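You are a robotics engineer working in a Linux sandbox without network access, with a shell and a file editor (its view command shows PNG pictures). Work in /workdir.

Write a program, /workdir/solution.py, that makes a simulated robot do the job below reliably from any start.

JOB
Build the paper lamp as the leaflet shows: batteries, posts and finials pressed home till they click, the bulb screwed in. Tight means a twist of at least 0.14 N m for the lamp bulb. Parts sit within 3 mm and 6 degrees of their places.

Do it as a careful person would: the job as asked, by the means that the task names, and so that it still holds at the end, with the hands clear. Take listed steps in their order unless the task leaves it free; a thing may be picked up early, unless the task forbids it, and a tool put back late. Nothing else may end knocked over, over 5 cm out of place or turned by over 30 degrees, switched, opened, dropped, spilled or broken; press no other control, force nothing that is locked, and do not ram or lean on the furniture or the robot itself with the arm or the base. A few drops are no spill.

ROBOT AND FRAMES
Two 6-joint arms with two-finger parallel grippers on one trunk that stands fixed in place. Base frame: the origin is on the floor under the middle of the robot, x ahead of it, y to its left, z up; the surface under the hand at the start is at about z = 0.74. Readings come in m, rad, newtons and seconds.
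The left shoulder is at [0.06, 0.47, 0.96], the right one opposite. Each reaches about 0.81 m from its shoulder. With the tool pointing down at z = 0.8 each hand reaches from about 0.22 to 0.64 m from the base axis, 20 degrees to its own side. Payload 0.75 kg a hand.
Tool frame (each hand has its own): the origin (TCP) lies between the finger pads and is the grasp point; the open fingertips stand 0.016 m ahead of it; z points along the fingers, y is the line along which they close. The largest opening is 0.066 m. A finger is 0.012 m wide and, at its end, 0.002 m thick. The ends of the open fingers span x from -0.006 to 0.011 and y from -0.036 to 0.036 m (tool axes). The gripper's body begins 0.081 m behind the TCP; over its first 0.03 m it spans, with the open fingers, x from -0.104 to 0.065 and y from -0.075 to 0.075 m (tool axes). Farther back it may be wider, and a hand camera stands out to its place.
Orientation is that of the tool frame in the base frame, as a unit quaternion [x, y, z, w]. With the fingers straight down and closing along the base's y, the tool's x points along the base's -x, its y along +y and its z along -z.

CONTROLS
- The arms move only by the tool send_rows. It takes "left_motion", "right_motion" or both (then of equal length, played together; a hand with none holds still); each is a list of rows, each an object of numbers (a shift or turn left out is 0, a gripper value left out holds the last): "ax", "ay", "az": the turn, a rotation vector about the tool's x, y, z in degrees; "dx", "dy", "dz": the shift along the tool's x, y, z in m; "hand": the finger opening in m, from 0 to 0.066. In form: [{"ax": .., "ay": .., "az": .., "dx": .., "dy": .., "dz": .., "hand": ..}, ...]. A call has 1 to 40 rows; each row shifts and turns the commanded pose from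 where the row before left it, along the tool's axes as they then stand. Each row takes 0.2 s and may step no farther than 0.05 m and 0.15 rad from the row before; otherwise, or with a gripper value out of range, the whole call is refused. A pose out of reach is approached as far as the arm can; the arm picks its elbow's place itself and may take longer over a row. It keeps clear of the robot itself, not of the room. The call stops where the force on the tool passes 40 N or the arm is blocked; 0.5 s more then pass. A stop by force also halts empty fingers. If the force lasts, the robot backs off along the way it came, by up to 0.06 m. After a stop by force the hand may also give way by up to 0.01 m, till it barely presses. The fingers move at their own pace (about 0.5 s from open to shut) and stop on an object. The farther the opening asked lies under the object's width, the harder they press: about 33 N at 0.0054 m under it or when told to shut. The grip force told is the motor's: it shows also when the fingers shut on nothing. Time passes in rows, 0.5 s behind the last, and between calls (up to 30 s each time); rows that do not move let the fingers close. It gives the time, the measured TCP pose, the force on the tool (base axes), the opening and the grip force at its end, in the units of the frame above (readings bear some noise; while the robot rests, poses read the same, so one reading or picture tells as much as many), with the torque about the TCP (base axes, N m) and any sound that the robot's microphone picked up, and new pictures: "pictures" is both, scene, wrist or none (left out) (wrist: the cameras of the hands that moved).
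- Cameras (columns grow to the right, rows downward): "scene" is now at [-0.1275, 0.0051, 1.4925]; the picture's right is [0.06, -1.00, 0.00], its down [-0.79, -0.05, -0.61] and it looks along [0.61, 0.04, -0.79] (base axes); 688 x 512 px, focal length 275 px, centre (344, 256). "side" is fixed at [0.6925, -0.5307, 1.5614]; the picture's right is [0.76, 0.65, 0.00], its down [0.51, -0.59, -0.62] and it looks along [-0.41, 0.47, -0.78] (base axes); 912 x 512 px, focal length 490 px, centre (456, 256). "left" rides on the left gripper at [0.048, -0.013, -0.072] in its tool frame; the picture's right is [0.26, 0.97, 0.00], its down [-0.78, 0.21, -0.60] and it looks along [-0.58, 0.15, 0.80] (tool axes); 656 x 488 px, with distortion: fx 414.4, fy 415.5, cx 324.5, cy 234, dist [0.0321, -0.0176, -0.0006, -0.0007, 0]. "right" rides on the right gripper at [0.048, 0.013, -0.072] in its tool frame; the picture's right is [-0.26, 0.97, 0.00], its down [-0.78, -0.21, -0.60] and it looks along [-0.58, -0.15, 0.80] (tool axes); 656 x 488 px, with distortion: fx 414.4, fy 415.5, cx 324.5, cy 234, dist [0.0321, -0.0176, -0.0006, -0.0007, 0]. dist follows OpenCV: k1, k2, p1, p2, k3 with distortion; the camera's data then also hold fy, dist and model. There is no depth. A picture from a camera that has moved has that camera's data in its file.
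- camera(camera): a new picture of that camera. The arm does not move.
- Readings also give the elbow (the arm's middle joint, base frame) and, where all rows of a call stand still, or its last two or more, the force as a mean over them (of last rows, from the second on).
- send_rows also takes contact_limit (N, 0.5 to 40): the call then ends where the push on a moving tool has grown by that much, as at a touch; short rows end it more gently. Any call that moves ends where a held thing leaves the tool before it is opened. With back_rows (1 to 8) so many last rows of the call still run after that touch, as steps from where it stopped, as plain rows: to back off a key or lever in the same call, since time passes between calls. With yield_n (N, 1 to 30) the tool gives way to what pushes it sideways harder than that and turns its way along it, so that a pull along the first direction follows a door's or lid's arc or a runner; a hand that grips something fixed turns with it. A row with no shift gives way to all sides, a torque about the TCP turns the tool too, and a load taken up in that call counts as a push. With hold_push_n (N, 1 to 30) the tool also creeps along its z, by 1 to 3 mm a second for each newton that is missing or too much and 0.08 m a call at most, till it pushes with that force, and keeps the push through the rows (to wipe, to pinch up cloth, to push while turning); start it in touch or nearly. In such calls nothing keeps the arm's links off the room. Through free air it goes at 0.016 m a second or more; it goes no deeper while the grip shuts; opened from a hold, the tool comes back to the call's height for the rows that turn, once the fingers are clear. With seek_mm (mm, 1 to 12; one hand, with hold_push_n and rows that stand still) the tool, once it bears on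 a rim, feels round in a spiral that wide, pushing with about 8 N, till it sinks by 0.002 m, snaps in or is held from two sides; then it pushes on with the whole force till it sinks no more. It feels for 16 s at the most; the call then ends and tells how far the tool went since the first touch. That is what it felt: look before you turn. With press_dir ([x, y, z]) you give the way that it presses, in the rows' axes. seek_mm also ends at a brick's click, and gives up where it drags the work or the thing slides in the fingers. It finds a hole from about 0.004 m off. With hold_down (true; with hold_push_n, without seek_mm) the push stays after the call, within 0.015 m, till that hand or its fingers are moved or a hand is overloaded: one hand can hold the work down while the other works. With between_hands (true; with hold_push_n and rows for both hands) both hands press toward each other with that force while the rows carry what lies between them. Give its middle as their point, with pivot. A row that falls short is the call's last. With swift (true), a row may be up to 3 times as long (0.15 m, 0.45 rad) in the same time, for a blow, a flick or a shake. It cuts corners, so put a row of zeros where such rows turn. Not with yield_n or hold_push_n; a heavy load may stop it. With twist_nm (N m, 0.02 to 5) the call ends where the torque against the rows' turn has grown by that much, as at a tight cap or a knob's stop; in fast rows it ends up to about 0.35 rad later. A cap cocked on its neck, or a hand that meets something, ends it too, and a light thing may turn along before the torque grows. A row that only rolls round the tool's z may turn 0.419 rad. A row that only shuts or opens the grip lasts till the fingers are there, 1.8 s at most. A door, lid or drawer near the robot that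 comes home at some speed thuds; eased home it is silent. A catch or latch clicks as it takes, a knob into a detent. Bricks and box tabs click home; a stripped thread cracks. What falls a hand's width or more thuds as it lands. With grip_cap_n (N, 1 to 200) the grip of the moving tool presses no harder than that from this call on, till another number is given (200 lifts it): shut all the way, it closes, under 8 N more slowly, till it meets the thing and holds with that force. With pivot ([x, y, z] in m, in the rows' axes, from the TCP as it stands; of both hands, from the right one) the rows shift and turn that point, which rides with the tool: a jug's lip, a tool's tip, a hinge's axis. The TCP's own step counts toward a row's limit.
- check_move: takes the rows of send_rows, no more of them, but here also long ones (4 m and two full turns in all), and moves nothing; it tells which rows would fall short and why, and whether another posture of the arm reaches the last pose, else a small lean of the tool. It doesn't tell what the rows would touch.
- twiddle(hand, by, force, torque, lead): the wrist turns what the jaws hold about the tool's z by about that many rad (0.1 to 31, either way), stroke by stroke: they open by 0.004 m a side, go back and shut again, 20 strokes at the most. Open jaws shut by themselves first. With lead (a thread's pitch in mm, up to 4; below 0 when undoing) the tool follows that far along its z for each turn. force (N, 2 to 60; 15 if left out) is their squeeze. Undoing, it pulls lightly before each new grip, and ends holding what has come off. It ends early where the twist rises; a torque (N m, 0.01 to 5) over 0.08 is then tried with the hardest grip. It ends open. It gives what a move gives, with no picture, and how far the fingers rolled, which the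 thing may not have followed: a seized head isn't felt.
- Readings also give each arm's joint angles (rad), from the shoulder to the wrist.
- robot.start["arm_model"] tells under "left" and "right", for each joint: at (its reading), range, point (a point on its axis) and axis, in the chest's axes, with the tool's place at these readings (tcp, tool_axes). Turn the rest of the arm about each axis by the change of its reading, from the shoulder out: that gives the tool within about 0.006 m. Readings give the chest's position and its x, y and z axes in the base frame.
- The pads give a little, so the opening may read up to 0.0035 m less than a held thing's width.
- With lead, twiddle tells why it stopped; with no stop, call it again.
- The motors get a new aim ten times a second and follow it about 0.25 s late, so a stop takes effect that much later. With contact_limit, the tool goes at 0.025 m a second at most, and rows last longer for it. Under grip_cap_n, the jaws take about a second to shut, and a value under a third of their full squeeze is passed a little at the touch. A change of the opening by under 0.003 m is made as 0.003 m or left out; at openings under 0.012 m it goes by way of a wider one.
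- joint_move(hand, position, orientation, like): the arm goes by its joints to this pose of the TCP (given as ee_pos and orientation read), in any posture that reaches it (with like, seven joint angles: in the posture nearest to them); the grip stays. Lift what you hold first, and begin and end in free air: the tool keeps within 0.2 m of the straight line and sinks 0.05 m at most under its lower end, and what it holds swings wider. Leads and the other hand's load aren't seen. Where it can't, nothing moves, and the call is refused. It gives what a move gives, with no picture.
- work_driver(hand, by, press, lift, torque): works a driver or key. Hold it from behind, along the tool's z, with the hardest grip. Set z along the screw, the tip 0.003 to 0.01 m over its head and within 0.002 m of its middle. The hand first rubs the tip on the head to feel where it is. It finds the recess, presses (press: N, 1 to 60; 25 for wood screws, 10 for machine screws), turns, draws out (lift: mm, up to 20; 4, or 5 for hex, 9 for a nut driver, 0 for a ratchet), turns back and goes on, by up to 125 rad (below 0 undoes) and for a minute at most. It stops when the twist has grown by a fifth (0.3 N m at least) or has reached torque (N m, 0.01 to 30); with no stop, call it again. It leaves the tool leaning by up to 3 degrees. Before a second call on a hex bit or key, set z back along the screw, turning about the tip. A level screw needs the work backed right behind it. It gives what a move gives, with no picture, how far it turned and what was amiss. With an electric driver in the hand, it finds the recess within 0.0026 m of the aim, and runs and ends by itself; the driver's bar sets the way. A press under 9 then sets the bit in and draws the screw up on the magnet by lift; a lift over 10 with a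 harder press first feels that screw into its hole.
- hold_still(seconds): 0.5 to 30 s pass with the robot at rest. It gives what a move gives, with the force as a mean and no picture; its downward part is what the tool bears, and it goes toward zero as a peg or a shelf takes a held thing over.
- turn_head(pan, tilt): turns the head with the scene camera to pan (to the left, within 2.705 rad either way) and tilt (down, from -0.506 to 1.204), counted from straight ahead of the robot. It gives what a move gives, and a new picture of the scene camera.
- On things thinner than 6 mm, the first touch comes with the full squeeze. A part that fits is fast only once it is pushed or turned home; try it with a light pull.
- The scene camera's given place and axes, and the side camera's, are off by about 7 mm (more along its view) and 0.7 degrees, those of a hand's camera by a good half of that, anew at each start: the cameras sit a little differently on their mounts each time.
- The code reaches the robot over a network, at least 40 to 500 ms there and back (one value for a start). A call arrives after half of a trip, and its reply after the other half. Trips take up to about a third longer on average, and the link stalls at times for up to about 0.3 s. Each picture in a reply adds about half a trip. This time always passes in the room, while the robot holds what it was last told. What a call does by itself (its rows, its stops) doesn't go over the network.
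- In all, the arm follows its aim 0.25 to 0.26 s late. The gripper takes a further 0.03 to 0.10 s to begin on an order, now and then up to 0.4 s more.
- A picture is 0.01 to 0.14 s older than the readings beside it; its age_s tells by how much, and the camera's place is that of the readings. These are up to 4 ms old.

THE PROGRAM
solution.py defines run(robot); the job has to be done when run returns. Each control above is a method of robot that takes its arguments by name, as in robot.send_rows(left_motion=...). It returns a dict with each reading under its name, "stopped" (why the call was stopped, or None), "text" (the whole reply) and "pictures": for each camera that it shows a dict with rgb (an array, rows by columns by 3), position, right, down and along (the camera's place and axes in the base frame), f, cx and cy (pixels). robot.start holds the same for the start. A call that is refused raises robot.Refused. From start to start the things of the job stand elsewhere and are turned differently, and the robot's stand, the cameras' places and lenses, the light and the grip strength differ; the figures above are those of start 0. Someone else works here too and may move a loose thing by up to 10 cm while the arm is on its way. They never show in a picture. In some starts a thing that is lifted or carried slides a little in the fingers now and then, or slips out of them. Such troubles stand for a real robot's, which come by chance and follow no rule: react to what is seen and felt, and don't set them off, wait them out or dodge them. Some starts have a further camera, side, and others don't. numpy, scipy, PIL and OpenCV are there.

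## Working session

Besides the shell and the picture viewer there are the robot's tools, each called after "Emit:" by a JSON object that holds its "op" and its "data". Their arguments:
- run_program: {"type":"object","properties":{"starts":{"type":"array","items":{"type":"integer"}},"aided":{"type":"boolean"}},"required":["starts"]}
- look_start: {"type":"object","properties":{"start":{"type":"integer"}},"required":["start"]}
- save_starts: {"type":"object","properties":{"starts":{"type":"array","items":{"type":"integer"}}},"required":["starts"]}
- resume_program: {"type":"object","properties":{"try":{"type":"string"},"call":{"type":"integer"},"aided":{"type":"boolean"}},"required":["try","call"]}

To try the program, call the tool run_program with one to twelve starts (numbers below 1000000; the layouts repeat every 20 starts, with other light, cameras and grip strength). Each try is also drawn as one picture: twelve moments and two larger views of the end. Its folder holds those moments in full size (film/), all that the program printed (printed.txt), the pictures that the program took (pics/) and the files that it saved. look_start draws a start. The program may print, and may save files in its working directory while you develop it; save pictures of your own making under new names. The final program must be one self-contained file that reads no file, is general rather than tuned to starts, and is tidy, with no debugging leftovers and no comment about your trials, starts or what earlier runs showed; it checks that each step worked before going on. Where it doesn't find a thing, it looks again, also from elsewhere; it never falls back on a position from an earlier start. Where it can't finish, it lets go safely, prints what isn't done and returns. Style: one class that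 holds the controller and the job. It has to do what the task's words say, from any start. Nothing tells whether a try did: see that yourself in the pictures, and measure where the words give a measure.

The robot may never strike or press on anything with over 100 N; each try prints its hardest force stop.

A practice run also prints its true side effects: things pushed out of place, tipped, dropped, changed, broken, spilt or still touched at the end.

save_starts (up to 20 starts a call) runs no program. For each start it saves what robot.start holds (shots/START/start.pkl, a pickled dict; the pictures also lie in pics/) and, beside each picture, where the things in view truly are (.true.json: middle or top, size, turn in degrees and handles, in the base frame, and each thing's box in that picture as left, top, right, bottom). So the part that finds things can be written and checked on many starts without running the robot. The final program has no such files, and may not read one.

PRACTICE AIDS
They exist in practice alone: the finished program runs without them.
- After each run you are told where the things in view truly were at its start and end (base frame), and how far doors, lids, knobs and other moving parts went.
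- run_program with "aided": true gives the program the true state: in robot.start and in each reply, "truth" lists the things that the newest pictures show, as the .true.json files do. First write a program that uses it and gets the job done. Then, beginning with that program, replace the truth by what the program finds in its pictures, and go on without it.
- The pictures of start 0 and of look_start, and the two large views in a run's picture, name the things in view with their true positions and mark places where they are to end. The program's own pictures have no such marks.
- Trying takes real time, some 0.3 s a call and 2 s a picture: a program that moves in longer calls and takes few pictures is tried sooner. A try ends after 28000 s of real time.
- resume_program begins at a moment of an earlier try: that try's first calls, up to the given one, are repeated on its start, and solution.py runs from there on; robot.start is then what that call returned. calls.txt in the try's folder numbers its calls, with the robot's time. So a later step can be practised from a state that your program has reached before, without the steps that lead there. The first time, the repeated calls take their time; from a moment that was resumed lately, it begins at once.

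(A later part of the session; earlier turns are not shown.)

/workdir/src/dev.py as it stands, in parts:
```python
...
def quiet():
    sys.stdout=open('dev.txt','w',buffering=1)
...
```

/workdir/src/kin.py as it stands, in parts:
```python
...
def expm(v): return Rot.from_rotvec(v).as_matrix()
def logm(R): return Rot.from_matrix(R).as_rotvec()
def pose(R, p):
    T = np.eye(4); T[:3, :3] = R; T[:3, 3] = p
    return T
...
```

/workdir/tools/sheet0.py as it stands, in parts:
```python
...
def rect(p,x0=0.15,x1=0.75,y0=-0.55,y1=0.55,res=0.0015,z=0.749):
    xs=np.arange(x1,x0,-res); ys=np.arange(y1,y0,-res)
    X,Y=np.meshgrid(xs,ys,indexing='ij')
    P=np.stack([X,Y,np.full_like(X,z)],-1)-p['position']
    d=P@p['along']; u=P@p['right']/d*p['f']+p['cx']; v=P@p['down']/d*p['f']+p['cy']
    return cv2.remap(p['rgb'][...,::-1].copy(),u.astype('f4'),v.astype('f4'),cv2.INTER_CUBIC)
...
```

View /workdir/v/a.png

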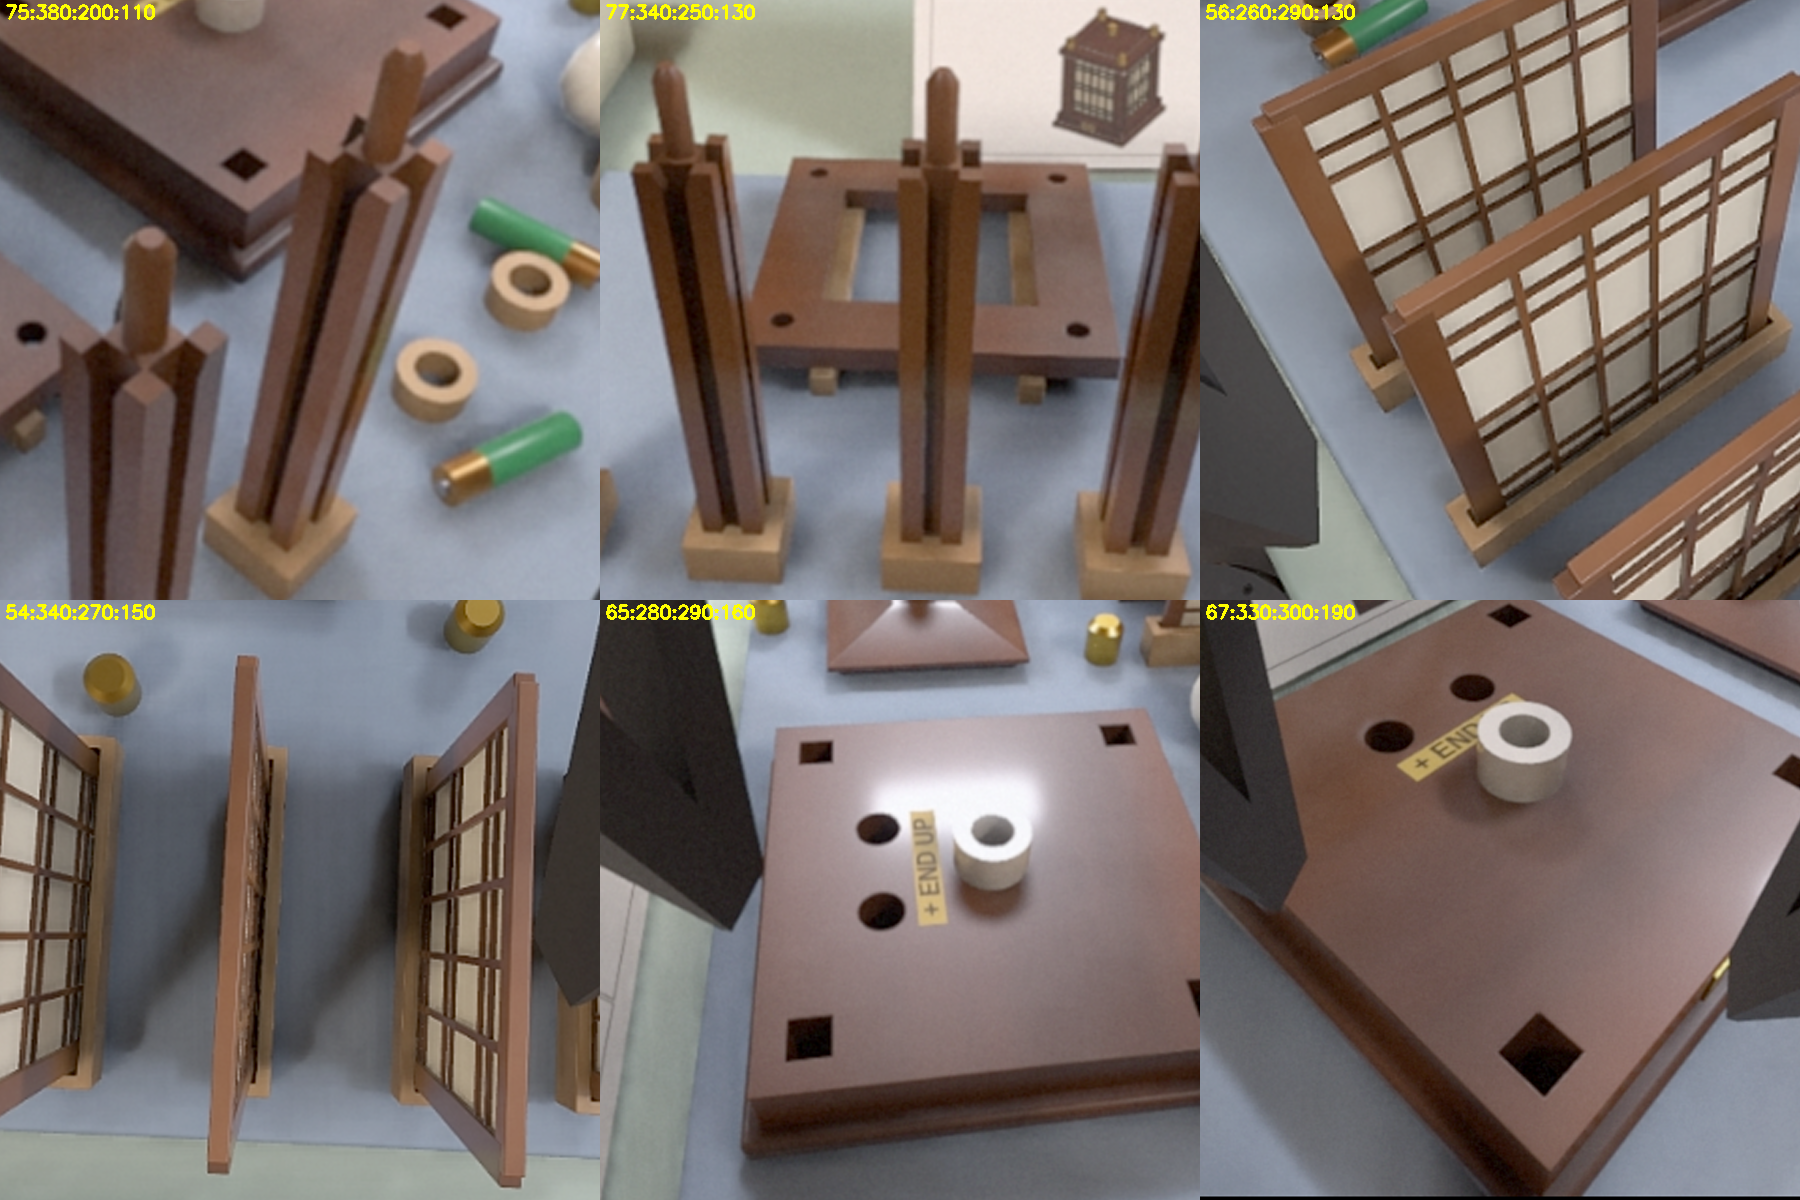

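```bash
cd /workdir
cat > src/vision.py <<'E'
import cv2
from types import SimpleNamespace as Record

# Colour of each material as (log red/blue, log green excess, log brightness), and how far it strays.
MATERIALS = {
    'any': ((0.1, 0.02, 4.8), (0.5, 0.15, 0.7)),
    'mat': ((-0.32, 0.0, 4.8), (0.08, 0.03, 0.3)),
    'table': ((0.0, 0.07, 5.15), (0.08, 0.03, 0.25)),
    'wood': ((0.62, -0.17, 4.05), (0.25, 0.06, 0.45)),
    'pine': ((0.62, 0.02, 4.6), (0.15, 0.04, 0.4)),
    'hole': ((0.4, -0.1, 2.8), (0.4, 0.15, 0.4)),
    'white': ((0.1, 0.0, 5.2), (0.12, 0.03, 0.3)),
    'paper': ((0.25, 0.03, 4.9), (0.12, 0.03, 0.4)),
    'brass': ((1.3, 0.35, 4.3), (0.5, 0.2, 0.5)),
    'label': ((0.9, 0.25, 4.9), (0.2, 0.1, 0.3)),
    'green': ((-0.45, 0.65, 4.3), (0.25, 0.2, 0.35)),
    'copper': ((1.2, 0.05, 4.3), (0.4, 0.12, 0.5)),
    'steel': ((0.05, 0.0, 4.3), (0.2, 0.06, 0.6)),
    'finger': ((0.03, 0.0, 3.4), (0.2, 0.06, 0.35)),
}
MATERIAL = {name: i for i, name in enumerate(MATERIALS)}
COLOUR, SPREAD = (np.array(part) for part in zip(*MATERIALS.values()))


def loft(rings, material, traced=True, spacing=0.00213):
    """A convex solid through a stack of like polygons, with sample points along its edges."""
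    rings = np.asarray(rings, float)
    k, n = rings.shape[:2]
    ahead = np.roll(rings, -1, 1)
    normals = np.cross(ahead[1:] - rings[:-1], rings[1:] - ahead[:-1]).reshape(-1, 3)
    anchors = ((rings[:-1] + rings[1:] + ahead[:-1] + ahead[1:]) / 4).reshape(-1, 3)
    caps = [np.cross(rings[j] - rings[j].mean(0), ahead[j] - rings[j].mean(0)).sum(0) for j in (0, -1)]
    normals, anchors = np.vstack([normals, caps]), np.vstack([anchors, rings[[0, -1]].mean(1)])
    normals *= np.sign(((anchors - rings.mean((0, 1))) * normals).sum(1))[:, None]
    normals /= np.linalg.norm(normals, axis=1)[:, None]
    planes = np.c_[normals, -(normals * anchors).sum(1)]
    sides = np.arange((k - 1) * n).reshape(k - 1, n)
    stack = np.vstack([np.full(n, sides.size), sides, np.full(n, sides.size + 1)])
    first = np.r_[np.roll(sides, 1, 1).ravel(), stack[:-1].ravel()]
    second = np.r_[sides.ravel(), stack[1:].ravel()]
    start = np.vstack([rings[:-1].reshape(-1, 3), rings.reshape(-1, 3)])
    span = np.vstack([rings[1:].reshape(-1, 3), ahead.reshape(-1, 3)]) - start
    length = np.linalg.norm(span, axis=1)
    count = np.ceil(length / spacing).astype(int) * traced
    edge = np.repeat(np.arange(len(count)), count)
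    part = (np.arange(len(edge)) - (np.cumsum(count) - count)[edge] + 0.5) / count[edge]
    return Record(planes=planes, corners=rings.reshape(-1, 3), material=MATERIAL[material],
                  points=start[edge] + part[:, None] * span[edge], steps=span[edge] / count[edge, None],
                  faces=np.stack([planes[first[edge]], planes[second[edge]]], 1))


def rectangle(x0, x1, y0, y1, z):
    return [(x0, y0, z), (x1, y0, z), (x1, y1, z), (x0, y1, z)]


def block(x, y, sx, sy, z0, z1, material, **options):
    return loft([rectangle(x - sx / 2, x + sx / 2, y - sy / 2, y + sy / 2, z) for z in (z0, z1)], material, **options)


def lathe(x, y, profile, material, sides=24, **options):
    """A convex solid of revolution from (radius, height) pairs."""
    turn = np.arange(sides) * 2 * np.pi / sides
    grow = 2 / (1 + np.cos(np.pi / sides))
    return loft([np.c_[x + grow * r * np.cos(turn), y + grow * r * np.sin(turn), np.full(sides, z)]
                 for r, z in profile], material, **options)


def shape(solids):
    faces = np.concatenate([s.faces for s in solids])
    return Record(solids=solids, points=np.concatenate([s.points for s in solids]), faces=faces,
                  steps=np.concatenate([s.steps for s in solids]),
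                  crease=(faces[:, 0, :3] * faces[:, 1, :3]).sum(1) < 0.8)


def node(T=None, parent=None, model=None, name=''):
    """A frame that rides on another, and the rigid thing that it carries."""
    return Record(T=np.eye(4) if T is None else T, parent=parent, model=model, name=name)


def placed(frame):
    return frame.T if frame.parent is None else placed(frame.parent) @ frame.T


def rides_on(frame, carrier):
    return frame is not None and (frame is carrier or rides_on(frame.parent, carrier))


def inverse(T):
    return pose(T[:3, :3].T, -T[:3, :3].T @ T[:3, 3])


def apply(T, points):
    return np.asarray(points) @ T[:3, :3].T + T[:3, 3]


def nudge(step):
    return pose(expm(step[3:]), step[:3])


def offset(A, B):
    """The shift and turn that lead from pose A to pose B, in the axes of A."""
    D = inverse(A) @ B
    return np.r_[D[:3, 3], logm(D[:3, :3])]


def make_view(picture, camera):
    """A picture freed of distortion, with the frame of its camera."""
    rgb = picture['rgb'].astype(np.float32)
    K = np.array([[picture['f'], 0, picture['cx']], [0, picture.get('fy', picture['f']), picture['cy']], [0, 0, 1]])
    K[:2, 2] -= 0.5
    if 'dist' in picture:
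        maps = cv2.initUndistortRectifyMap(K, np.asarray(picture['dist'], float), None, K, rgb.shape[1::-1], cv2.CV_32FC1)
        rgb = cv2.remap(rgb, *maps, cv2.INTER_CUBIC, borderMode=cv2.BORDER_REPLICATE).clip(0, 255)
    r, g, b = np.log(cv2.GaussianBlur(rgb, (0, 0), 0.9) + 6).transpose(2, 0, 1)
    return Record(rgb=rgb, tone=np.dstack([r - b, g - (r + b) / 2, (r + g + b) / 3]), camera=camera,
                  f=K.diagonal()[:2].copy(), centre=K[:2, 2], size=np.array(rgb.shape[1::-1]))


def pixels(view, points):
    """Pixel places of points that are given in the camera's frame."""
    return points[..., :2] / np.maximum(points[..., 2:], 1e-4) * view.f + view.centre


def cast(view, bodies, uv):
    """Depth, material, face normal and body number of what the model shows at these pixels."""
    rays = np.c_[(uv - view.centre) / view.f, np.ones(len(uv))]
    depth, material = np.full(len(uv), 9.0), np.zeros(len(uv), int)
    normal, owner = np.zeros((len(uv), 3)), np.full(len(uv), -1)
    to_camera = inverse(placed(view.camera))
    u, v = uv[:, 0].copy(), uv[:, 1].copy()
    for number, body in enumerate(bodies):
        T = to_camera @ placed(body)
        for solid in body.model.solids:
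            corners = apply(T, solid.corners)
            if corners[:, 2].max() < 0.005:
                continue
            if corners[:, 2].min() < 0.005:
                near = np.arange(len(uv))
            else:
                outline = pixels(view, corners)
                low, high = outline.min(0), outline.max(0)
                if (high < 0).any() or (low > view.size).any():
                    continue
                near = np.flatnonzero((u >= low[0]) & (u <= high[0]) & (v >= low[1]) & (v <= high[1]))
            if not len(near):
                continue
            n = solid.planes[:, :3] @ T[:3, :3].T
            slope = rays[near] @ n.T
            reach = (n @ T[:3, 3] - solid.planes[:, 3]) / np.where(np.abs(slope) < 1e-12, 1e-12, slope)
            entries = np.where(slope < 0, reach, -9.0)
            face = entries.argmax(1)
            entry = entries[np.arange(len(near)), face]
            hit = (entry < np.where(slope < 0, 9.0, reach).min(1)) & (entry > 0) & (entry < depth[near])
            near = near[hit]
            depth[near], material[near], normal[near], owner[near] = entry[hit], solid.material, n[face[hit]], number
    return depth, material, normal, owner


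def edges(view, bodies, traced):
    """The edges of the traced bodies that the view should show, with the material on either side."""
    to_camera = inverse(placed(view.camera))
    found = []
    for number, body in enumerate(bodies):
        if not any(body is other for other in traced):
            continue
        T, model = to_camera @ placed(body), body.model
        front = model.faces @ np.r_[inverse(T)[:3, 3], 1] > 0
        index = np.flatnonzero((front[:, 0] != front[:, 1]) | (front[:, 0] & model.crease))
        points = apply(T, model.points[index])
        uv = pixels(view, points)
        along = pixels(view, points + model.steps[index] @ T[:3, :3].T) - uv
        keep = (points[:, 2] > 0.02) & (uv > 5).all(1) & (uv < view.size - 6).all(1) & (np.hypot(*along.T) > 0.25)
        found.append([a[keep] for a in (np.full(len(index), number), index, model.points[index], points, uv, along)])
    body, index, local, points, uv, along = (np.concatenate(part) for part in zip(*found))
    length = np.hypot(*along.T)
    normal = np.c_[-along[:, 1], along[:, 0]] / length[:, None]
    shifts = (0, 1.5, -1.5, 3.5, -3.5)
    depth, material, face, owner = (a.reshape(len(shifts), len(uv), *a.shape[1:]) for a in
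                                    cast(view, bodies, np.vstack([uv + s * normal for s in shifts])))
    z = points[:, 2]
    bend = (face[1] * face[2]).sum(1) < 0.75
    differs = material[1] != material[2]
    hidden = (owner[1:] != body) & (depth[1:] < z - 0.012)
    keep = (depth[0] > z - 0.0008) & ~hidden.any(0) & (differs | bend | (np.abs(depth[1] - depth[2]) > 0.008))
    keep &= (owner[1] == body) | (owner[2] == body)
    wide = (material[3] == material[1]) & (material[4] == material[2])
    weight = np.minimum(length / 4, 1.0) * np.where(differs, 1.0, 0.4) * np.where(wide, 1.0, 0.5)
    gap = COLOUR[material[1]] - COLOUR[material[2]]
    probe = gap / (SPREAD[material[1]] ** 2 + SPREAD[material[2]] ** 2)
    probe /= np.maximum((probe * gap).sum(1), 1e-9)[:, None]
    return Record(view=view, bodies=bodies, body=body[keep], index=index[keep], local=local[keep], normal=normal[keep],
                  weight=weight[keep], probe=probe[keep], differs=differs[keep], sides=material[1:3, keep].T)


def project(seen, free):
    """Where the edge points fall in the picture, and how they move with each free frame."""
    view = seen.view
    world = np.zeros((len(seen.body), 3))
    for number in np.unique(seen.body):
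        world[seen.body == number] = apply(placed(seen.bodies[number]), seen.local[seen.body == number])
    C = placed(view.camera)
    points = apply(inverse(C), world)
    z = np.maximum(points[:, 2], 1e-3)
    lens = (C[:3, :2].T[None] - (points[:, :2] / z[:, None])[:, :, None] * C[:3, 2]) * (view.f / z[:, None])[:, :, None]
    J = np.zeros((len(z), 2, 6 * len(free)))
    for k, frame in enumerate(free):
        sign = np.array([rides_on(b, frame) for b in seen.bodies], float)[seen.body] - rides_on(view.camera, frame)
        F = placed(frame)
        J[:, :, 6 * k:6 * k + 3] = lens @ F[:3, :3]
        J[:, :, 6 * k + 3:6 * k + 6] = np.cross((world - F[:3, 3])[:, None], lens) @ F[:3, :3]
        J[:, :, 6 * k:6 * k + 6] *= sign[:, None, None]
    return pixels(view, points), J


def sample(image, uv):
    """The image at any array of pixel places."""
    flat = uv.reshape(-1, 2).astype(np.float32)
    rows = np.pad(flat, ((0, -len(flat) % 1024), (0, 0))).reshape(-1, 1024, 2)
    if not len(flat):
        return np.zeros(uv.shape[:-1] + image.shape[2:], np.float32)
    values = cv2.remap(image, rows, None, cv2.INTER_LINEAR, borderMode=cv2.BORDER_REPLICATE)
    return values.reshape(-1, *image.shape[2:])[:len(flat)].reshape(uv.shape[:-1] + image.shape[2:])


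def contrast(tone, uv, normal, probe, reach):
    """How much of the expected change of colour is there across edges at these places, from 0 to 1."""
    change = sample(tone, uv + reach * normal) - sample(tone, uv - reach * normal)
    return np.clip((change * probe).sum(-1), -0.3, 0.8) / 0.8


def match(seen, uv, reach):
    """For each edge point the offsets along its normal of the three best edges nearby, and their merit."""
    t = np.arange(-reach - 2.5, reach + 2.6, 0.5)
    line = uv[:, None] + t[None, :, None] * seen.normal[:, None]
    side = np.c_[seen.normal[:, 1], -seen.normal[:, 0]][:, None] * 1.2
    rgb = sum(sample(seen.view.rgb, line + k * side) for k in (-1, 0, 1)) / 3
    tone = sample(seen.view.tone, line)
    slope = np.linalg.norm(rgb[:, 3:] + rgb[:, 2:-1] - rgb[:, 1:-2] - rgb[:, :-3], axis=2)
    slope = (slope[:, 1:] + slope[:, :-1])[:, 2:-2] / 4
    level = rgb[:, 4:-4].mean(2)
    agree = ((tone[:, 8:] - tone[:, :-8]) * seen.probe[:, None]).sum(2)
    merit = np.clip((slope - 2.5) / (0.1 * level + 5), 0, 1)
    merit *= np.where(seen.differs[:, None], np.clip((agree - 0.08) / 0.35, 0, 1), 0.8)
    before, here, after = slope[:, :-2], slope[:, 1:-1], slope[:, 2:]
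    merit = merit[:, 1:-1] * ((here > before) & (here >= after))
    merit *= np.sqrt(np.minimum(here / (0.6 * (here * (merit > 0)).max(1, keepdims=True) + 1e-6), 1))
    place = t[5:-5] + 0.25 * (before - after) / np.minimum(before - 2 * here + after, -1e-6)
    best = np.argsort(-merit, 1)[:, :3]
    return np.take_along_axis(np.where(merit > 0, place, 0), best, 1), np.take_along_axis(merit, best, 1)


def search(sights, free, covariance, rng):
    """Moves the free frames to the best match of colour edges within their uncertainty."""
    parts = []
    for seen in sights:
        pick = np.flatnonzero(seen.differs)
        uv, J = project(seen, free)
        pick = pick[np.abs(J[pick]).sum((1, 2)) > 0]
        if len(pick):
            pick = rng.choice(pick, min(len(pick), 350), replace=False, p=seen.weight[pick] / seen.weight[pick].sum())
            parts.append((seen, pick, uv[pick], J[pick]))
    if not parts:
        return
    root = np.linalg.cholesky(covariance)
    moves = np.concatenate([J @ root for *_, J in parts])
    strength, axes = np.linalg.eigh(np.einsum('nia,nib->ab', moves, moves) / len(moves))
    size = np.sqrt(np.maximum(strength, 1e-9))
    best, width = np.zeros((1, len(size))), np.ones(len(size)) * 1.3
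    for blur in (9.0, 5.0, 3.0, 2.0, 1.5):
        if blur > 2 and size.max() < 0.8 * blur:
            continue
        trials = np.vstack([best, best[rng.integers(len(best), size=500)] + rng.normal(size=(500, len(size))) * width])
        score = -0.003 * (trials ** 2).sum(1)
        for seen, pick, uv, J in parts:
            tone = cv2.GaussianBlur(seen.view.tone, (0, 0), blur / 2)
            places = uv + (trials @ (J @ root @ axes).reshape(-1, len(size)).T).reshape(len(trials), -1, 2)
            score += contrast(tone, places, seen.normal[pick], seen.probe[pick], blur).sum(1) / len(moves)
        best, width = trials[np.argsort(-score)[:6]], np.minimum(0.6 * blur / size, 0.5)
    step = root @ axes @ best[0]
    for k, frame in enumerate(free):
        frame.T = frame.T @ nudge(step[6 * k:6 * k + 6])


def fit(scenes, free, covariance, coarse=True, reaches=(6, 4, 2.5)):
    """Fits the free frames to the pictures. Each scene is (view, bodies in it, bodies whose edges count)."""
    start = [frame.T.copy() for frame in free]
    prior = np.linalg.inv(covariance)
    if coarse:
        search([edges(*scene) for scene in scenes], free, covariance, np.random.default_rng(0))
    for turn, reach in enumerate(reaches):
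        if turn != 1:
            sights = [edges(*scene) for scene in scenes]
        rows, places, merits, weights = [], [], [], []
        for seen in sights:
            uv, J = project(seen, free)
            place, merit = match(seen, uv, reach)
            rows.append(np.einsum('ni,nia->na', seen.normal, J))
            places.append(place), merits.append(merit), weights.append(seen.weight)
        A, place, merit, weight = (np.concatenate(part) for part in (rows, places, merits, weights))
        drift = np.concatenate([offset(T, frame.T) for T, frame in zip(start, free)])
        step, every = np.zeros(len(drift)), np.arange(len(A))
        for scale in np.geomspace(reach * 0.6, max(reach * 0.25, 0.7), 8):
            error = place - (A @ step)[:, None]
            trust = merit / (1 + (error / scale) ** 2) ** 2
            choice = trust.argmax(1)
            w = weight * trust[every, choice] * 0.25
            information = (A.T * w) @ A + prior
            step = np.linalg.solve(information, (A.T * w) @ place[every, choice] - prior @ drift)
        for k, frame in enumerate(free):
            frame.T = frame.T @ nudge(step[6 * k:6 * k + 6])
    miss = place[every, choice] - A @ step
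    good = merit[every, choice] * (np.abs(miss) < 1.3)
    for seen, part in zip(sights, np.split(np.c_[miss, good], np.cumsum([len(s.body) for s in sights])[:-1])):
        seen.miss, seen.good = part.T
    return Record(sights=sights, covariance=np.linalg.inv(information))


def support(result, bodies=None):
    """The share of these bodies' colour edges that the pictures bear out, and the amount of such edges."""
    total = found = 0.0
    for seen in result.sights:
        chosen = np.array([bodies is None or any(b is other for other in bodies) for b in seen.bodies])[seen.body]
        weight = seen.weight * chosen * seen.differs
        total, found = total + weight.sum(), found + weight @ seen.good
    return found / max(total, 1e-9), total
E
cat > src/model0.py <<'E'
P0=dict(mx0=-0.225,mx1=0.105,my0=-0.405,my1=0.405,mt=0.004,
 bw=0.15,bh=0.03,pw=0.16,ph=0.009,hp=0.062,hs=0.012,so=0.012,si=0.0065,sh=0.014,wx=0.04,wy=0.018,wr=0.0078,lx=0.022,lsx=0.01,lsy=0.05,
 px=-0.155,py=0.15,pdy=0.065,ss=0.03,sz=0.014, pb=0.02,pg=0.007,pt=0.152,pinr=0.004,pint=0.176,
 qx=-0.16,qy=-0.15,qsx=0.122,qsy=0.017,qz=0.014,
 rx=-0.155,r1=0.07,r2=0.015,r3=-0.06,ro=0.014,ri=0.0078,rz=0.012,bo=0.015,bi=0.007,bz=0.014,
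 fx=0.0,fy=0.22,fi=0.08,fr=0.0045,ry=0.038,rw=0.008,rl=0.17,
 ff=0.007,fs=0.009,ft=0.009,fb=0.009)
def kit_solids(p):
    p=Record(**p); e=1e-4
    S=[block(0,0,1.6,1.6,-0.03,-p.mt,'table',traced=False),loft([rectangle(p.mx0,p.mx1,p.my0,p.my1,z) for z in (-p.mt-0.01,0)],'mat',spacing=0.0041)]
    S+=[block(0,0,p.bw,p.bw,0,p.bh,'wood'),block(0,0,p.pw,p.pw,0,p.ph,'wood')]
    S+=[block(a*p.hp,b*p.hp,p.hs,p.hs,p.bh-0.002,p.bh+e,'hole') for a in(-1,1) for b in(-1,1)]
    S+=[lathe(p.wx,b*p.wy,[(p.wr,p.bh-0.002),(p.wr,p.bh+e)],'hole') for b in(-1,1)]
    S+=[lathe(0,0,[(p.so,p.bh-0.002),(p.so,p.bh+p.sh)],'white'),lathe(0,0,[(p.si,p.bh),(p.si,p.bh+p.sh+e)],'steel'),block(p.lx,0,p.lsx,p.lsy,p.bh-0.002,p.bh+e,'label')]
    for k in range(4):
        y=p.py+k*p.pdy
        S.append(block(p.px,y,p.ss,p.ss,-0.002,p.sz,'pine'))
        w=(p.pb-p.pg)/2; c=(p.pb+p.pg)/4
        S+=[block(p.px+a*c,y+b*c,w,w,p.sz,p.pt,'wood') for a in(-1,1) for b in(-1,1)]
        S+=[block(p.px,y,0.01,0.01,p.sz,p.pt,'wood',traced=False),lathe(p.px,y,[(p.pinr,p.pt),(p.pinr,p.pint-0.003),(p.pinr*0.55,p.pint)],'wood',sides=16)]
        y=p.qy-k*0.06
        S.append(block(p.qx,y,p.qsx,p.qsy,-0.002,p.qz,'pine'))
    for y,o,i,z in((p.r1,p.ro,p.ri,p.rz),(p.r2,p.ro,p.ri,p.rz),(p.r3,p.bo,p.bi,p.bz)):
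        S+=[lathe(p.rx,y,[(o,-0.002),(o,z)],'pine'),lathe(p.rx,y,[(i,0),(i,z+e)],'hole')]
    w=(0.152-p.fi)/2; c=(0.152+p.fi)/4
    S+=[block(p.fx+a*c,p.fy,w,0.152,0.012,0.024,'wood') for a in(-1,1)]+[block(p.fx,p.fy+a*c,0.152,w,0.012,0.024,'wood') for a in(-1,1)]
    S+=[lathe(p.fx+a*p.hp,p.fy+b*p.hp,[(p.fr,0.02),(p.fr,0.024+e)],'hole',sides=16) for a in(-1,1) for b in(-1,1)]
    S+=[block(p.fx,p.fy+a*p.ry,p.rl,p.rw,-0.002,0.012,'pine') for a in(-1,1)]
    return S
def panel_solids(p):
    p=Record(**p)
    return [block(a*(0.054-p.fs/2),0,p.fs,0.005,0,0.134,'wood') for a in(-1,1)]+[block(0,0,0.104,0.005,0.134-p.ft,0.134,'wood'),block(0,0,0.104,0.005,0,p.fb,'wood'),block(0,0,0.1,0.002,0.004,0.13,'paper',traced=False)]
F0=dict(tx0=-0.003,tx1=0.007,ty=0.002,tz=0.016,bx0=-0.024,bx1=0.028,by0=0.002,by1=0.016,ty0=0.0,sx0=0.,sx1=0.)
def finger_solids(f,s):
    f=Record(**f)
    def ring(x0,x1,y0,y1,z,a=0,b=0): return [(x0,s*y0,z),(x1,s*y0,z),(x1+b,s*y1,z),(x0+a,s*y1,z)]
    return [loft([ring(f.tx0,f.tx1,f.ty0,f.ty,f.tz),ring(f.bx0,f.bx1,f.by0,f.by1,-0.04,f.sx0,f.sx1)],'finger',spacing=0.00113),
            loft([ring(f.bx0-0.003,f.bx1+0.003,f.by0-0.001,f.by1+0.002,-0.04),ring(f.bx0-0.003,f.bx1+0.003,f.by0-0.001,0.022,-0.08)],'finger',traced=False)]
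E
cat > tools/common.py <<'E'
import pickle,sys,time
for f in ('kin','vision'): exec(open(f'/workdir/src/{f}.py').read())
np.set_printoptions(precision=4,suppress=True,linewidth=200)
CAMR={'left':expm(np.radians([-31.18,-24.0,72.4])),'right':expm(np.radians([-25.70,-33.42,100.85]))}
CAMP={'left':np.array([0.048,-0.013,-0.072]),'right':np.array([0.048,0.013,-0.072])}
def campose(p):
    R=np.array([p['right'],p['down'],p['along']]).T; u,_,vt=np.linalg.svd(R)
    return pose(u@vt,p['position'])
def draw(seen,scale=1,rot=True,gamma=0.7):
    im=(255*(seen.view.rgb[...,::-1]/255.)**gamma).astype('u1').copy()
    im=cv2.resize(im,None,fx=scale,fy=scale,interpolation=cv2.INTER_CUBIC if scale>1 else cv2.INTER_AREA)
    uv,_=project(seen,[]); good=getattr(seen,'good',np.zeros(len(uv)))
    for (u,v),g,d in zip((uv+0.5)*scale-0.5,good,seen.differs):
        c=((0,255,0) if d else (255,255,0)) if g>0.3 else ((0,0,255) if d else (255,0,255))
        iu,iv=int(round(u)),int(round(v))
        if 0<=iu<im.shape[1]-1 and 0<=iv<im.shape[0]-1: im[iv:iv+1+(scale>1.2),iu:iu+1+(scale>1.2)]=c
    return im[::-1,::-1].copy() if rot else im
def sheet(ims,cols,name='v/a.png',labels=None):
    H=max(i.shape[0] for i in ims);W=max(i.shape[1] for i in ims)
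    ims=[cv2.copyMakeBorder(i,0,H-i.shape[0],0,W-i.shape[1],0) for i in ims]
    for im,l in zip(ims,labels or []): cv2.putText(im,str(l),(5,18),0,0.55,(0,255,255),2)
    while len(ims)%cols: ims.append(np.zeros_like(ims[0]))
    cv2.imwrite('/workdir/'+name,np.vstack([np.hstack(ims[i:i+cols]) for i in range(0,len(ims),cols)]))
E
cat > /tmp/t.py <<'E'
exec(open('tools/common.py').read()); exec(open('src/model0.py').read())
L=pickle.load(open('runs/005_start0/log.pkl','rb'))
kit=node(pose(np.eye(3),[0.49,0,0.749]),model=shape(kit_solids(P0)))
pm=shape(panel_solids(P0))
panels=[node(pose(rx(-0.035),[-0.16,-0.1505-0.06*k,0]),kit,pm) for k in range(4)]
ims=[];lab=[]
for i in (43,51,55,65,74,78):
    e=L[i]; h=e['h']; p=e['pictures'][h]
    X=pose(CAMR[h],CAMP[h]); T0=campose(p)@inverse(X)
    tool=node(T0.copy()); cam=node(X,tool)
    fing=[node(pose(np.eye(3),[0,s*0.033,0]),tool,shape(finger_solids(F0,s))) for s in(-1,1)]
    v=make_view(p,cam); t=time.time()
    r=fit([(v,[kit]+panels+fing,[kit]+panels)],[tool],np.diag([0.005]*3+[0.04]*3)**2)
    d=offset(T0,tool.T); print(i,h,d[:3]*1e3,np.degrees(d[3:]),support(r),time.time()-t)
    ims.append(draw(r.sights[0],0.95)); lab.append(i)
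sheet(ims,3,labels=lab)
E
python3 /tmp/t.py
```

```text
43 right [-5.7241 -5.934   8.6083] [ 1.6127  0.6185 -2.0483] (np.float64(0.548129523480536), np.float64(878.9634866382787)) 0.1784195899963379
51 right [-6.9276 -4.9923  5.5578] [ 2.3557 -0.313  -1.6519] (np.float64(0.5496267782555738), np.float64(761.0020886066401)) 0.21065521240234375
55 right [-5.9573 -5.3685  5.9028] [ 2.397  -1.5777 -2.7349] (np.float64(0.3884636614803624), np.float64(882.7970613265384)) 0.17824268341064453
65 left [ 1.8812 -0.9081  2.8501] [ 1.9688 -2.6375 -1.8912] (np.float64(0.5335815831305092), np.float64(942.6861349997577)) 0.2648167610168457
74 left [3.0361 2.953  1.1914] [ 1.4063  2.9353 -3.0387] (np.float64(0.45608652454731397), np.float64(896.8179520534088)) 0.23945164680480957
78 left [ 2.8363  4.3225 -3.82  ] [ 2.2173  2.3602 -0.3533] (np.float64(0.4846329405125568), np.float64(971.3860873532242)) 0.18099665641784668
```

View /workdir/v/a.png

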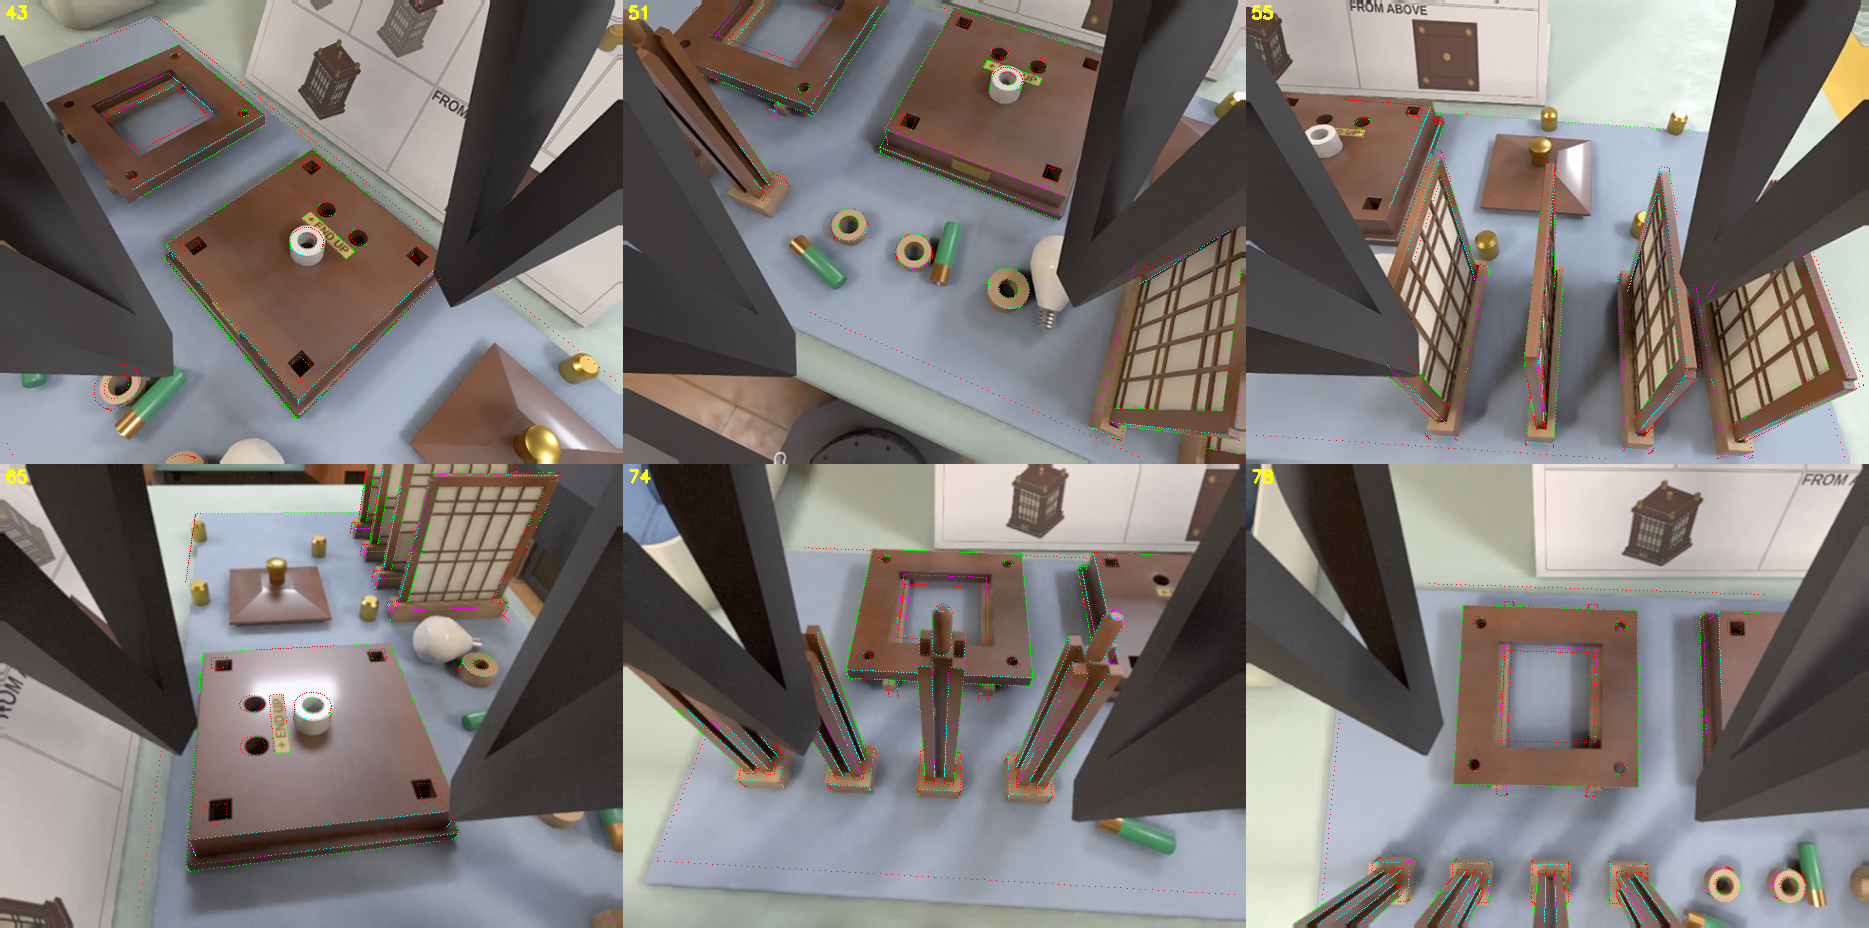

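```bash
cd /workdir; cat > tools/ba.py <<'E'
exec(open('tools/common.py').read()); exec(open('src/model0.py').read())
p=dict(P0); p.update(mx0=-0.24,mx1=0.1,my0=-0.41,my1=0.41,fi=0.084,rl=0.16,qsx=0.118,ss=0.028,qtilt=0.035,qyb=-0.1503,qx2=-0.16)
fixed={'px','py','pdy','fx','fy','qx2'}
def solids(p):
    S=kit_solids(p)
    for k in range(4):
        T=pose(rx(-p['qtilt']),[p['qx2'],p['qyb']-0.06*k,0])
        for s in panel_solids(p):
            s.corners=apply(T,s.corners); s.points=apply(T,s.points); s.steps=s.steps@T[:3,:3].T
            s.planes=s.planes@inverse(T); s.faces=s.faces@inverse(T); S.append(s)
    return S
kit=node(pose(np.eye(3),[0.49,0,0.749]))
V=[]
for run in ('005_start0','005_start5'):
    for i,e in enumerate(pickle.load(open(f'runs/{run}/log.pkl','rb'))):
        if e['tag'] not in('base','rings','rack','far'): continue
        h=e['h']; pic=e['pictures'][h]; X=pose(CAMR[h],CAMP[h]); T0=campose(pic)@inverse(X)
        tool=node(T0.copy()); cam=node(X,tool)
        fing=[node(pose(np.eye(3),[0,s*0.033,0]),tool,shape(finger_solids(F0,s))) for s in(-1,1)]
        V.append(Record(run=run,i=i,h=h,T0=T0,tool=tool,cam=cam,fing=fing,pic=pic,q=np.delete(e[h+'_joint angles'],2),cmd=e['cmd'][h],F=np.r_[e[h+'_force'],e[h+'_wrist_torque']]))
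names=[k for k in p if k not in fixed]
for it,reach in enumerate((9,7,5,3,2.5,2)):
    kit.model=shape(solids(p)); D=[]
    for k in names:
        m=shape(solids({**p,k:p[k]+1e-8})); D.append((m.points-kit.model.points)/1e-8)
    D=np.stack(D,-1).astype('f4')
    H=np.diag([1/(0.01 if k!='qtilt' else 0.05)**2 for k in names]); g=np.zeros(len(names)); sup=[]
    for w in V:
        v=make_view(w.pic,w.cam); sc=(v,[kit]+w.fing,[kit])
        r=fit([sc],[w.tool],np.diag([0.006]*3+[0.04]*3)**2,coarse=it==0,reaches=(6,4,2.5) if it<2 else (3,)); seen=r.sights[0]; sup.append(support(r)[0])
        uv,J=project(seen,[w.tool,kit]); place,merit=match(seen,uv,reach)
        A=np.einsum('ni,nia->na',seen.normal,J); B=np.einsum('ni,nip->np',A[:,6:9],D[seen.index]); A=A[:,:6]
        tr=merit/(1+(place/(reach*0.6))**2)**2; c=tr.argmax(1); ar=np.arange(len(c)); wt=seen.weight*tr[ar,c]; y=place[ar,c]
        AA=np.linalg.inv((A.T*wt)@A+np.eye(6)*100); AB=(A.T*wt)@B
        H+=(B.T*wt)@B-AB.T@AA@AB; g+=(B.T*wt)@y-AB.T@AA@((A.T*wt)@y)
    d=np.linalg.solve(H,g)
    for k,x in zip(names,d): p[k]+=x
    print(it,np.mean(sup).round(3),np.min(sup).round(3))
print(' '.join(f'{k}={p[k]*1e3:.2f}' for k in p))
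pickle.dump((p,[dict(run=w.run,i=w.i,h=w.h,T0=w.T0,T=w.tool.T,q=w.q,cmd=w.cmd,F=w.F) for w in V]),open('ba.pkl','wb'))
for w,s in zip(V,sup):
    d=offset(w.T0,w.tool.T)
    if w.run[-1]=='0': print(w.i,w.h,(d[:3]*1e3).round(1),np.degrees(d[3:]).round(2),round(s,2),w.q.round(2))
E
time python3 tools/ba.py
```

```text
Traceback (most recent call last):
  File "/workdir/tools/ba.py", line 25, in <module>
    m=shape(solids({**p,k:p[k]+1e-8})); D.append((m.points-kit.model.points)/1e-8)
                                                  ~~~~~~~~^~~~~~~~~~~~~~~~~
ValueError: operands could not be broadcast together with shapes (18712,3) (18708,3) 

real	0m0.570s
user	0m0.635s
sys	0m0.127s
```

```bash
cd /workdir; sed -i 's/spacing=0.0041)/spacing=0.004137)/' src/model0.py; time python3 tools/ba.py
```

```text
0 0.543 0.43
1 0.745 0.545
2 0.764 0.566
3 0.766 0.569
4 0.766 0.561
5 0.766 0.553
mx0=-239.35 mx1=98.76 my0=-409.42 my1=408.81 mt=3.96 bw=151.89 bh=29.57 pw=162.03 ph=9.12 hp=60.02 hs=12.57 so=13.08 si=7.09 sh=15.25 wx=38.07 wy=18.01 wr=7.38 lx=22.35 lsx=9.48 lsy=50.27 px=-155.00 py=150.00 pdy=65.00 ss=31.83 sz=17.97 pb=19.88 pg=5.55 pt=153.06 pinr=3.82 pint=175.94 qx=-160.09 qy=-150.16 qsx=119.72 qsy=15.88 qz=20.04 rx=-154.90 r1=70.14 r2=15.10 r3=-60.10 ro=13.07 ri=7.49 rz=11.75 bo=15.07 bi=7.22 bz=13.75 fx=0.00 fy=220.00 fi=90.59 fr=4.70 ry=41.88 rw=9.87 rl=159.59 ff=7.00 fs=8.87 ft=6.44 fb=9.00 qtilt=39.97 qyb=-150.40 qx2=-160.00
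43 right [-4.7 -4.3  5.1] [ 1.85  0.96 -1.99] 0.82 [ 0.84  0.7   0.82  0.    1.7  -0.2 ]
44 right [-5.5 -3.9  5.6] [ 2.19 -0.31 -2.68] 0.9 [ 0.93  0.7   1.06 -0.05  1.31  0.34]
45 right [-4.  -3.8  4.7] [ 0.94  1.8  -2.29] 0.93 [ 0.78  0.82  0.78 -0.01  1.56 -0.7 ]
46 right [-3.7 -2.2  5.2] [-0.41  2.06 -2.21] 0.85 [ 0.66  0.88  0.64  0.05  1.59 -1.35]
47 right [-6.4 -4.1  4.5] [ 1.81 -1.05 -2.69] 0.87 [ 0.99  0.88  0.87 -0.12  1.36  0.75]
48 right [-4.1 -3.3  4.7] [ 1.5   1.16 -3.06] 0.85 [ 0.82  0.74  1.16  0.    1.13 -0.31]
49 right [-6.3 -3.2  4.1] [ 1.58 -1.73 -2.26] 0.85 [ 1.08  0.96  0.58 -0.2   1.55  1.08]
51 right [-6.7 -5.6  4.5] [ 2.19 -0.2  -1.77] 0.86 [1.06 0.66 0.93 0.18 1.76 0.47]
52 right [-6.9 -5.5  5. ] [ 2.22 -0.47 -1.99] 0.9 [1.04 0.76 0.94 0.22 1.63 0.59]
54 right [-6.2 -4.8  4.3] [ 2.62 -0.2  -1.5 ] 0.73 [0.61 0.38 1.45 0.31 1.8  0.35]
55 right [-8.1 -5.5  3.8] [ 2.17 -0.56 -2.82] 0.59 [ 0.88 -0.    1.92  0.03  1.26  0.61]
56 right [-4.  -6.2  2.7] [ 1.43  1.54 -2.8 ] 0.83 [ 0.73 -0.12  1.99 -0.    1.3  -0.4 ]
57 right [-9.4 -2.7  4. ] [ 0.72 -2.28 -2.89] 0.71 [0.94 0.12 1.69 0.02 1.32 1.55]
58 right [-10.   -3.9   3.4] [ 1.35 -1.64 -3.13] 0.69 [ 1.31 -0.22  2.17 -0.35  1.14  1.19]
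59 right [-5.9 -2.9  4.1] [ 2.13 -0.02 -0.97] 0.74 [0.5  0.73 0.67 0.26 2.13 0.33]
60 right [-3.8 -3.7  2.8] [ 0.77  2.06 -2.49] 0.85 [ 0.45  0.31  1.55 -0.06  1.4  -0.85]
62 left [4.5 2.7 1. ] [ 3.02  0.9  -1.61] 0.73 [ 0.83  0.69  0.83  0.    1.7  -0.2 ]
63 left [2.5 5.5 1.6] [ 1.96  2.49 -2.96] 0.81 [ 0.93  0.7   1.07 -0.05  1.3   0.34]
64 left [4.5 0.9 1.3] [ 3.05 -0.8  -2.02] 0.78 [ 0.78  0.82  0.78 -0.01  1.57 -0.7 ]
65 left [ 3.4 -2.1  0.7] [ 1.69 -2.57 -1.95] 0.71 [ 0.66  0.89  0.63  0.05  1.6  -1.34]
66 left [0.5 7.5 2.5] [ 1.04  3.31 -2.68] 0.85 [ 0.99  0.88  0.85 -0.12  1.37  0.75]
67 left [4.2 3.8 1. ] [ 2.71  0.56 -3.25] 0.76 [ 0.82  0.75  1.15  0.    1.14 -0.31]
68 left [-1.7  7.9  3.5] [-0.19  3.57 -2.12] 0.83 [ 1.08  0.96  0.6  -0.19  1.55  1.08]
70 left [ 3.   5.7 -2.5] [ 2.2   2.91 -1.45] 0.83 [1.06 0.65 0.93 0.19 1.76 0.47]
71 left [ 1.3  5.6 -3.3] [ 1.89  3.46 -1.89] 0.82 [1.04 0.75 0.95 0.21 1.62 0.59]
73 left [ 3.1  1.2 -4.3] [ 2.57  2.68 -1.27] 0.73 [0.62 0.38 1.44 0.31 1.8  0.35]
74 left [2.6 3.  0.5] [ 1.45  3.09 -3.07] 0.75 [ 0.88 -0.    1.92  0.03  1.25  0.61]
75 left [ 2.3 -1.8  0.8] [ 3.08  0.38 -2.98] 0.75 [ 0.73 -0.12  2.    0.    1.29 -0.4 ]
76 left [-1.7  5.4  0.5] [-1.55  3.25 -2.85] 0.75 [0.94 0.12 1.69 0.03 1.32 1.54]
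77 left [3.5 8.6 3.5] [-0.81  3.4  -3.31] 0.77 [ 1.31 -0.22  2.17 -0.35  1.14  1.2 ]
78 left [ 2.7  3.9 -3. ] [ 2.09  2.29 -0.43] 0.77 [0.5  0.72 0.71 0.26 2.11 0.33]
79 left [ 1.2 -2.1  0.9] [ 2.74 -1.06 -2.61] 0.73 [ 0.45  0.31  1.55 -0.06  1.41 -0.84]
real	0m48.965s
user	1m28.013s
sys	0m0.292s
```

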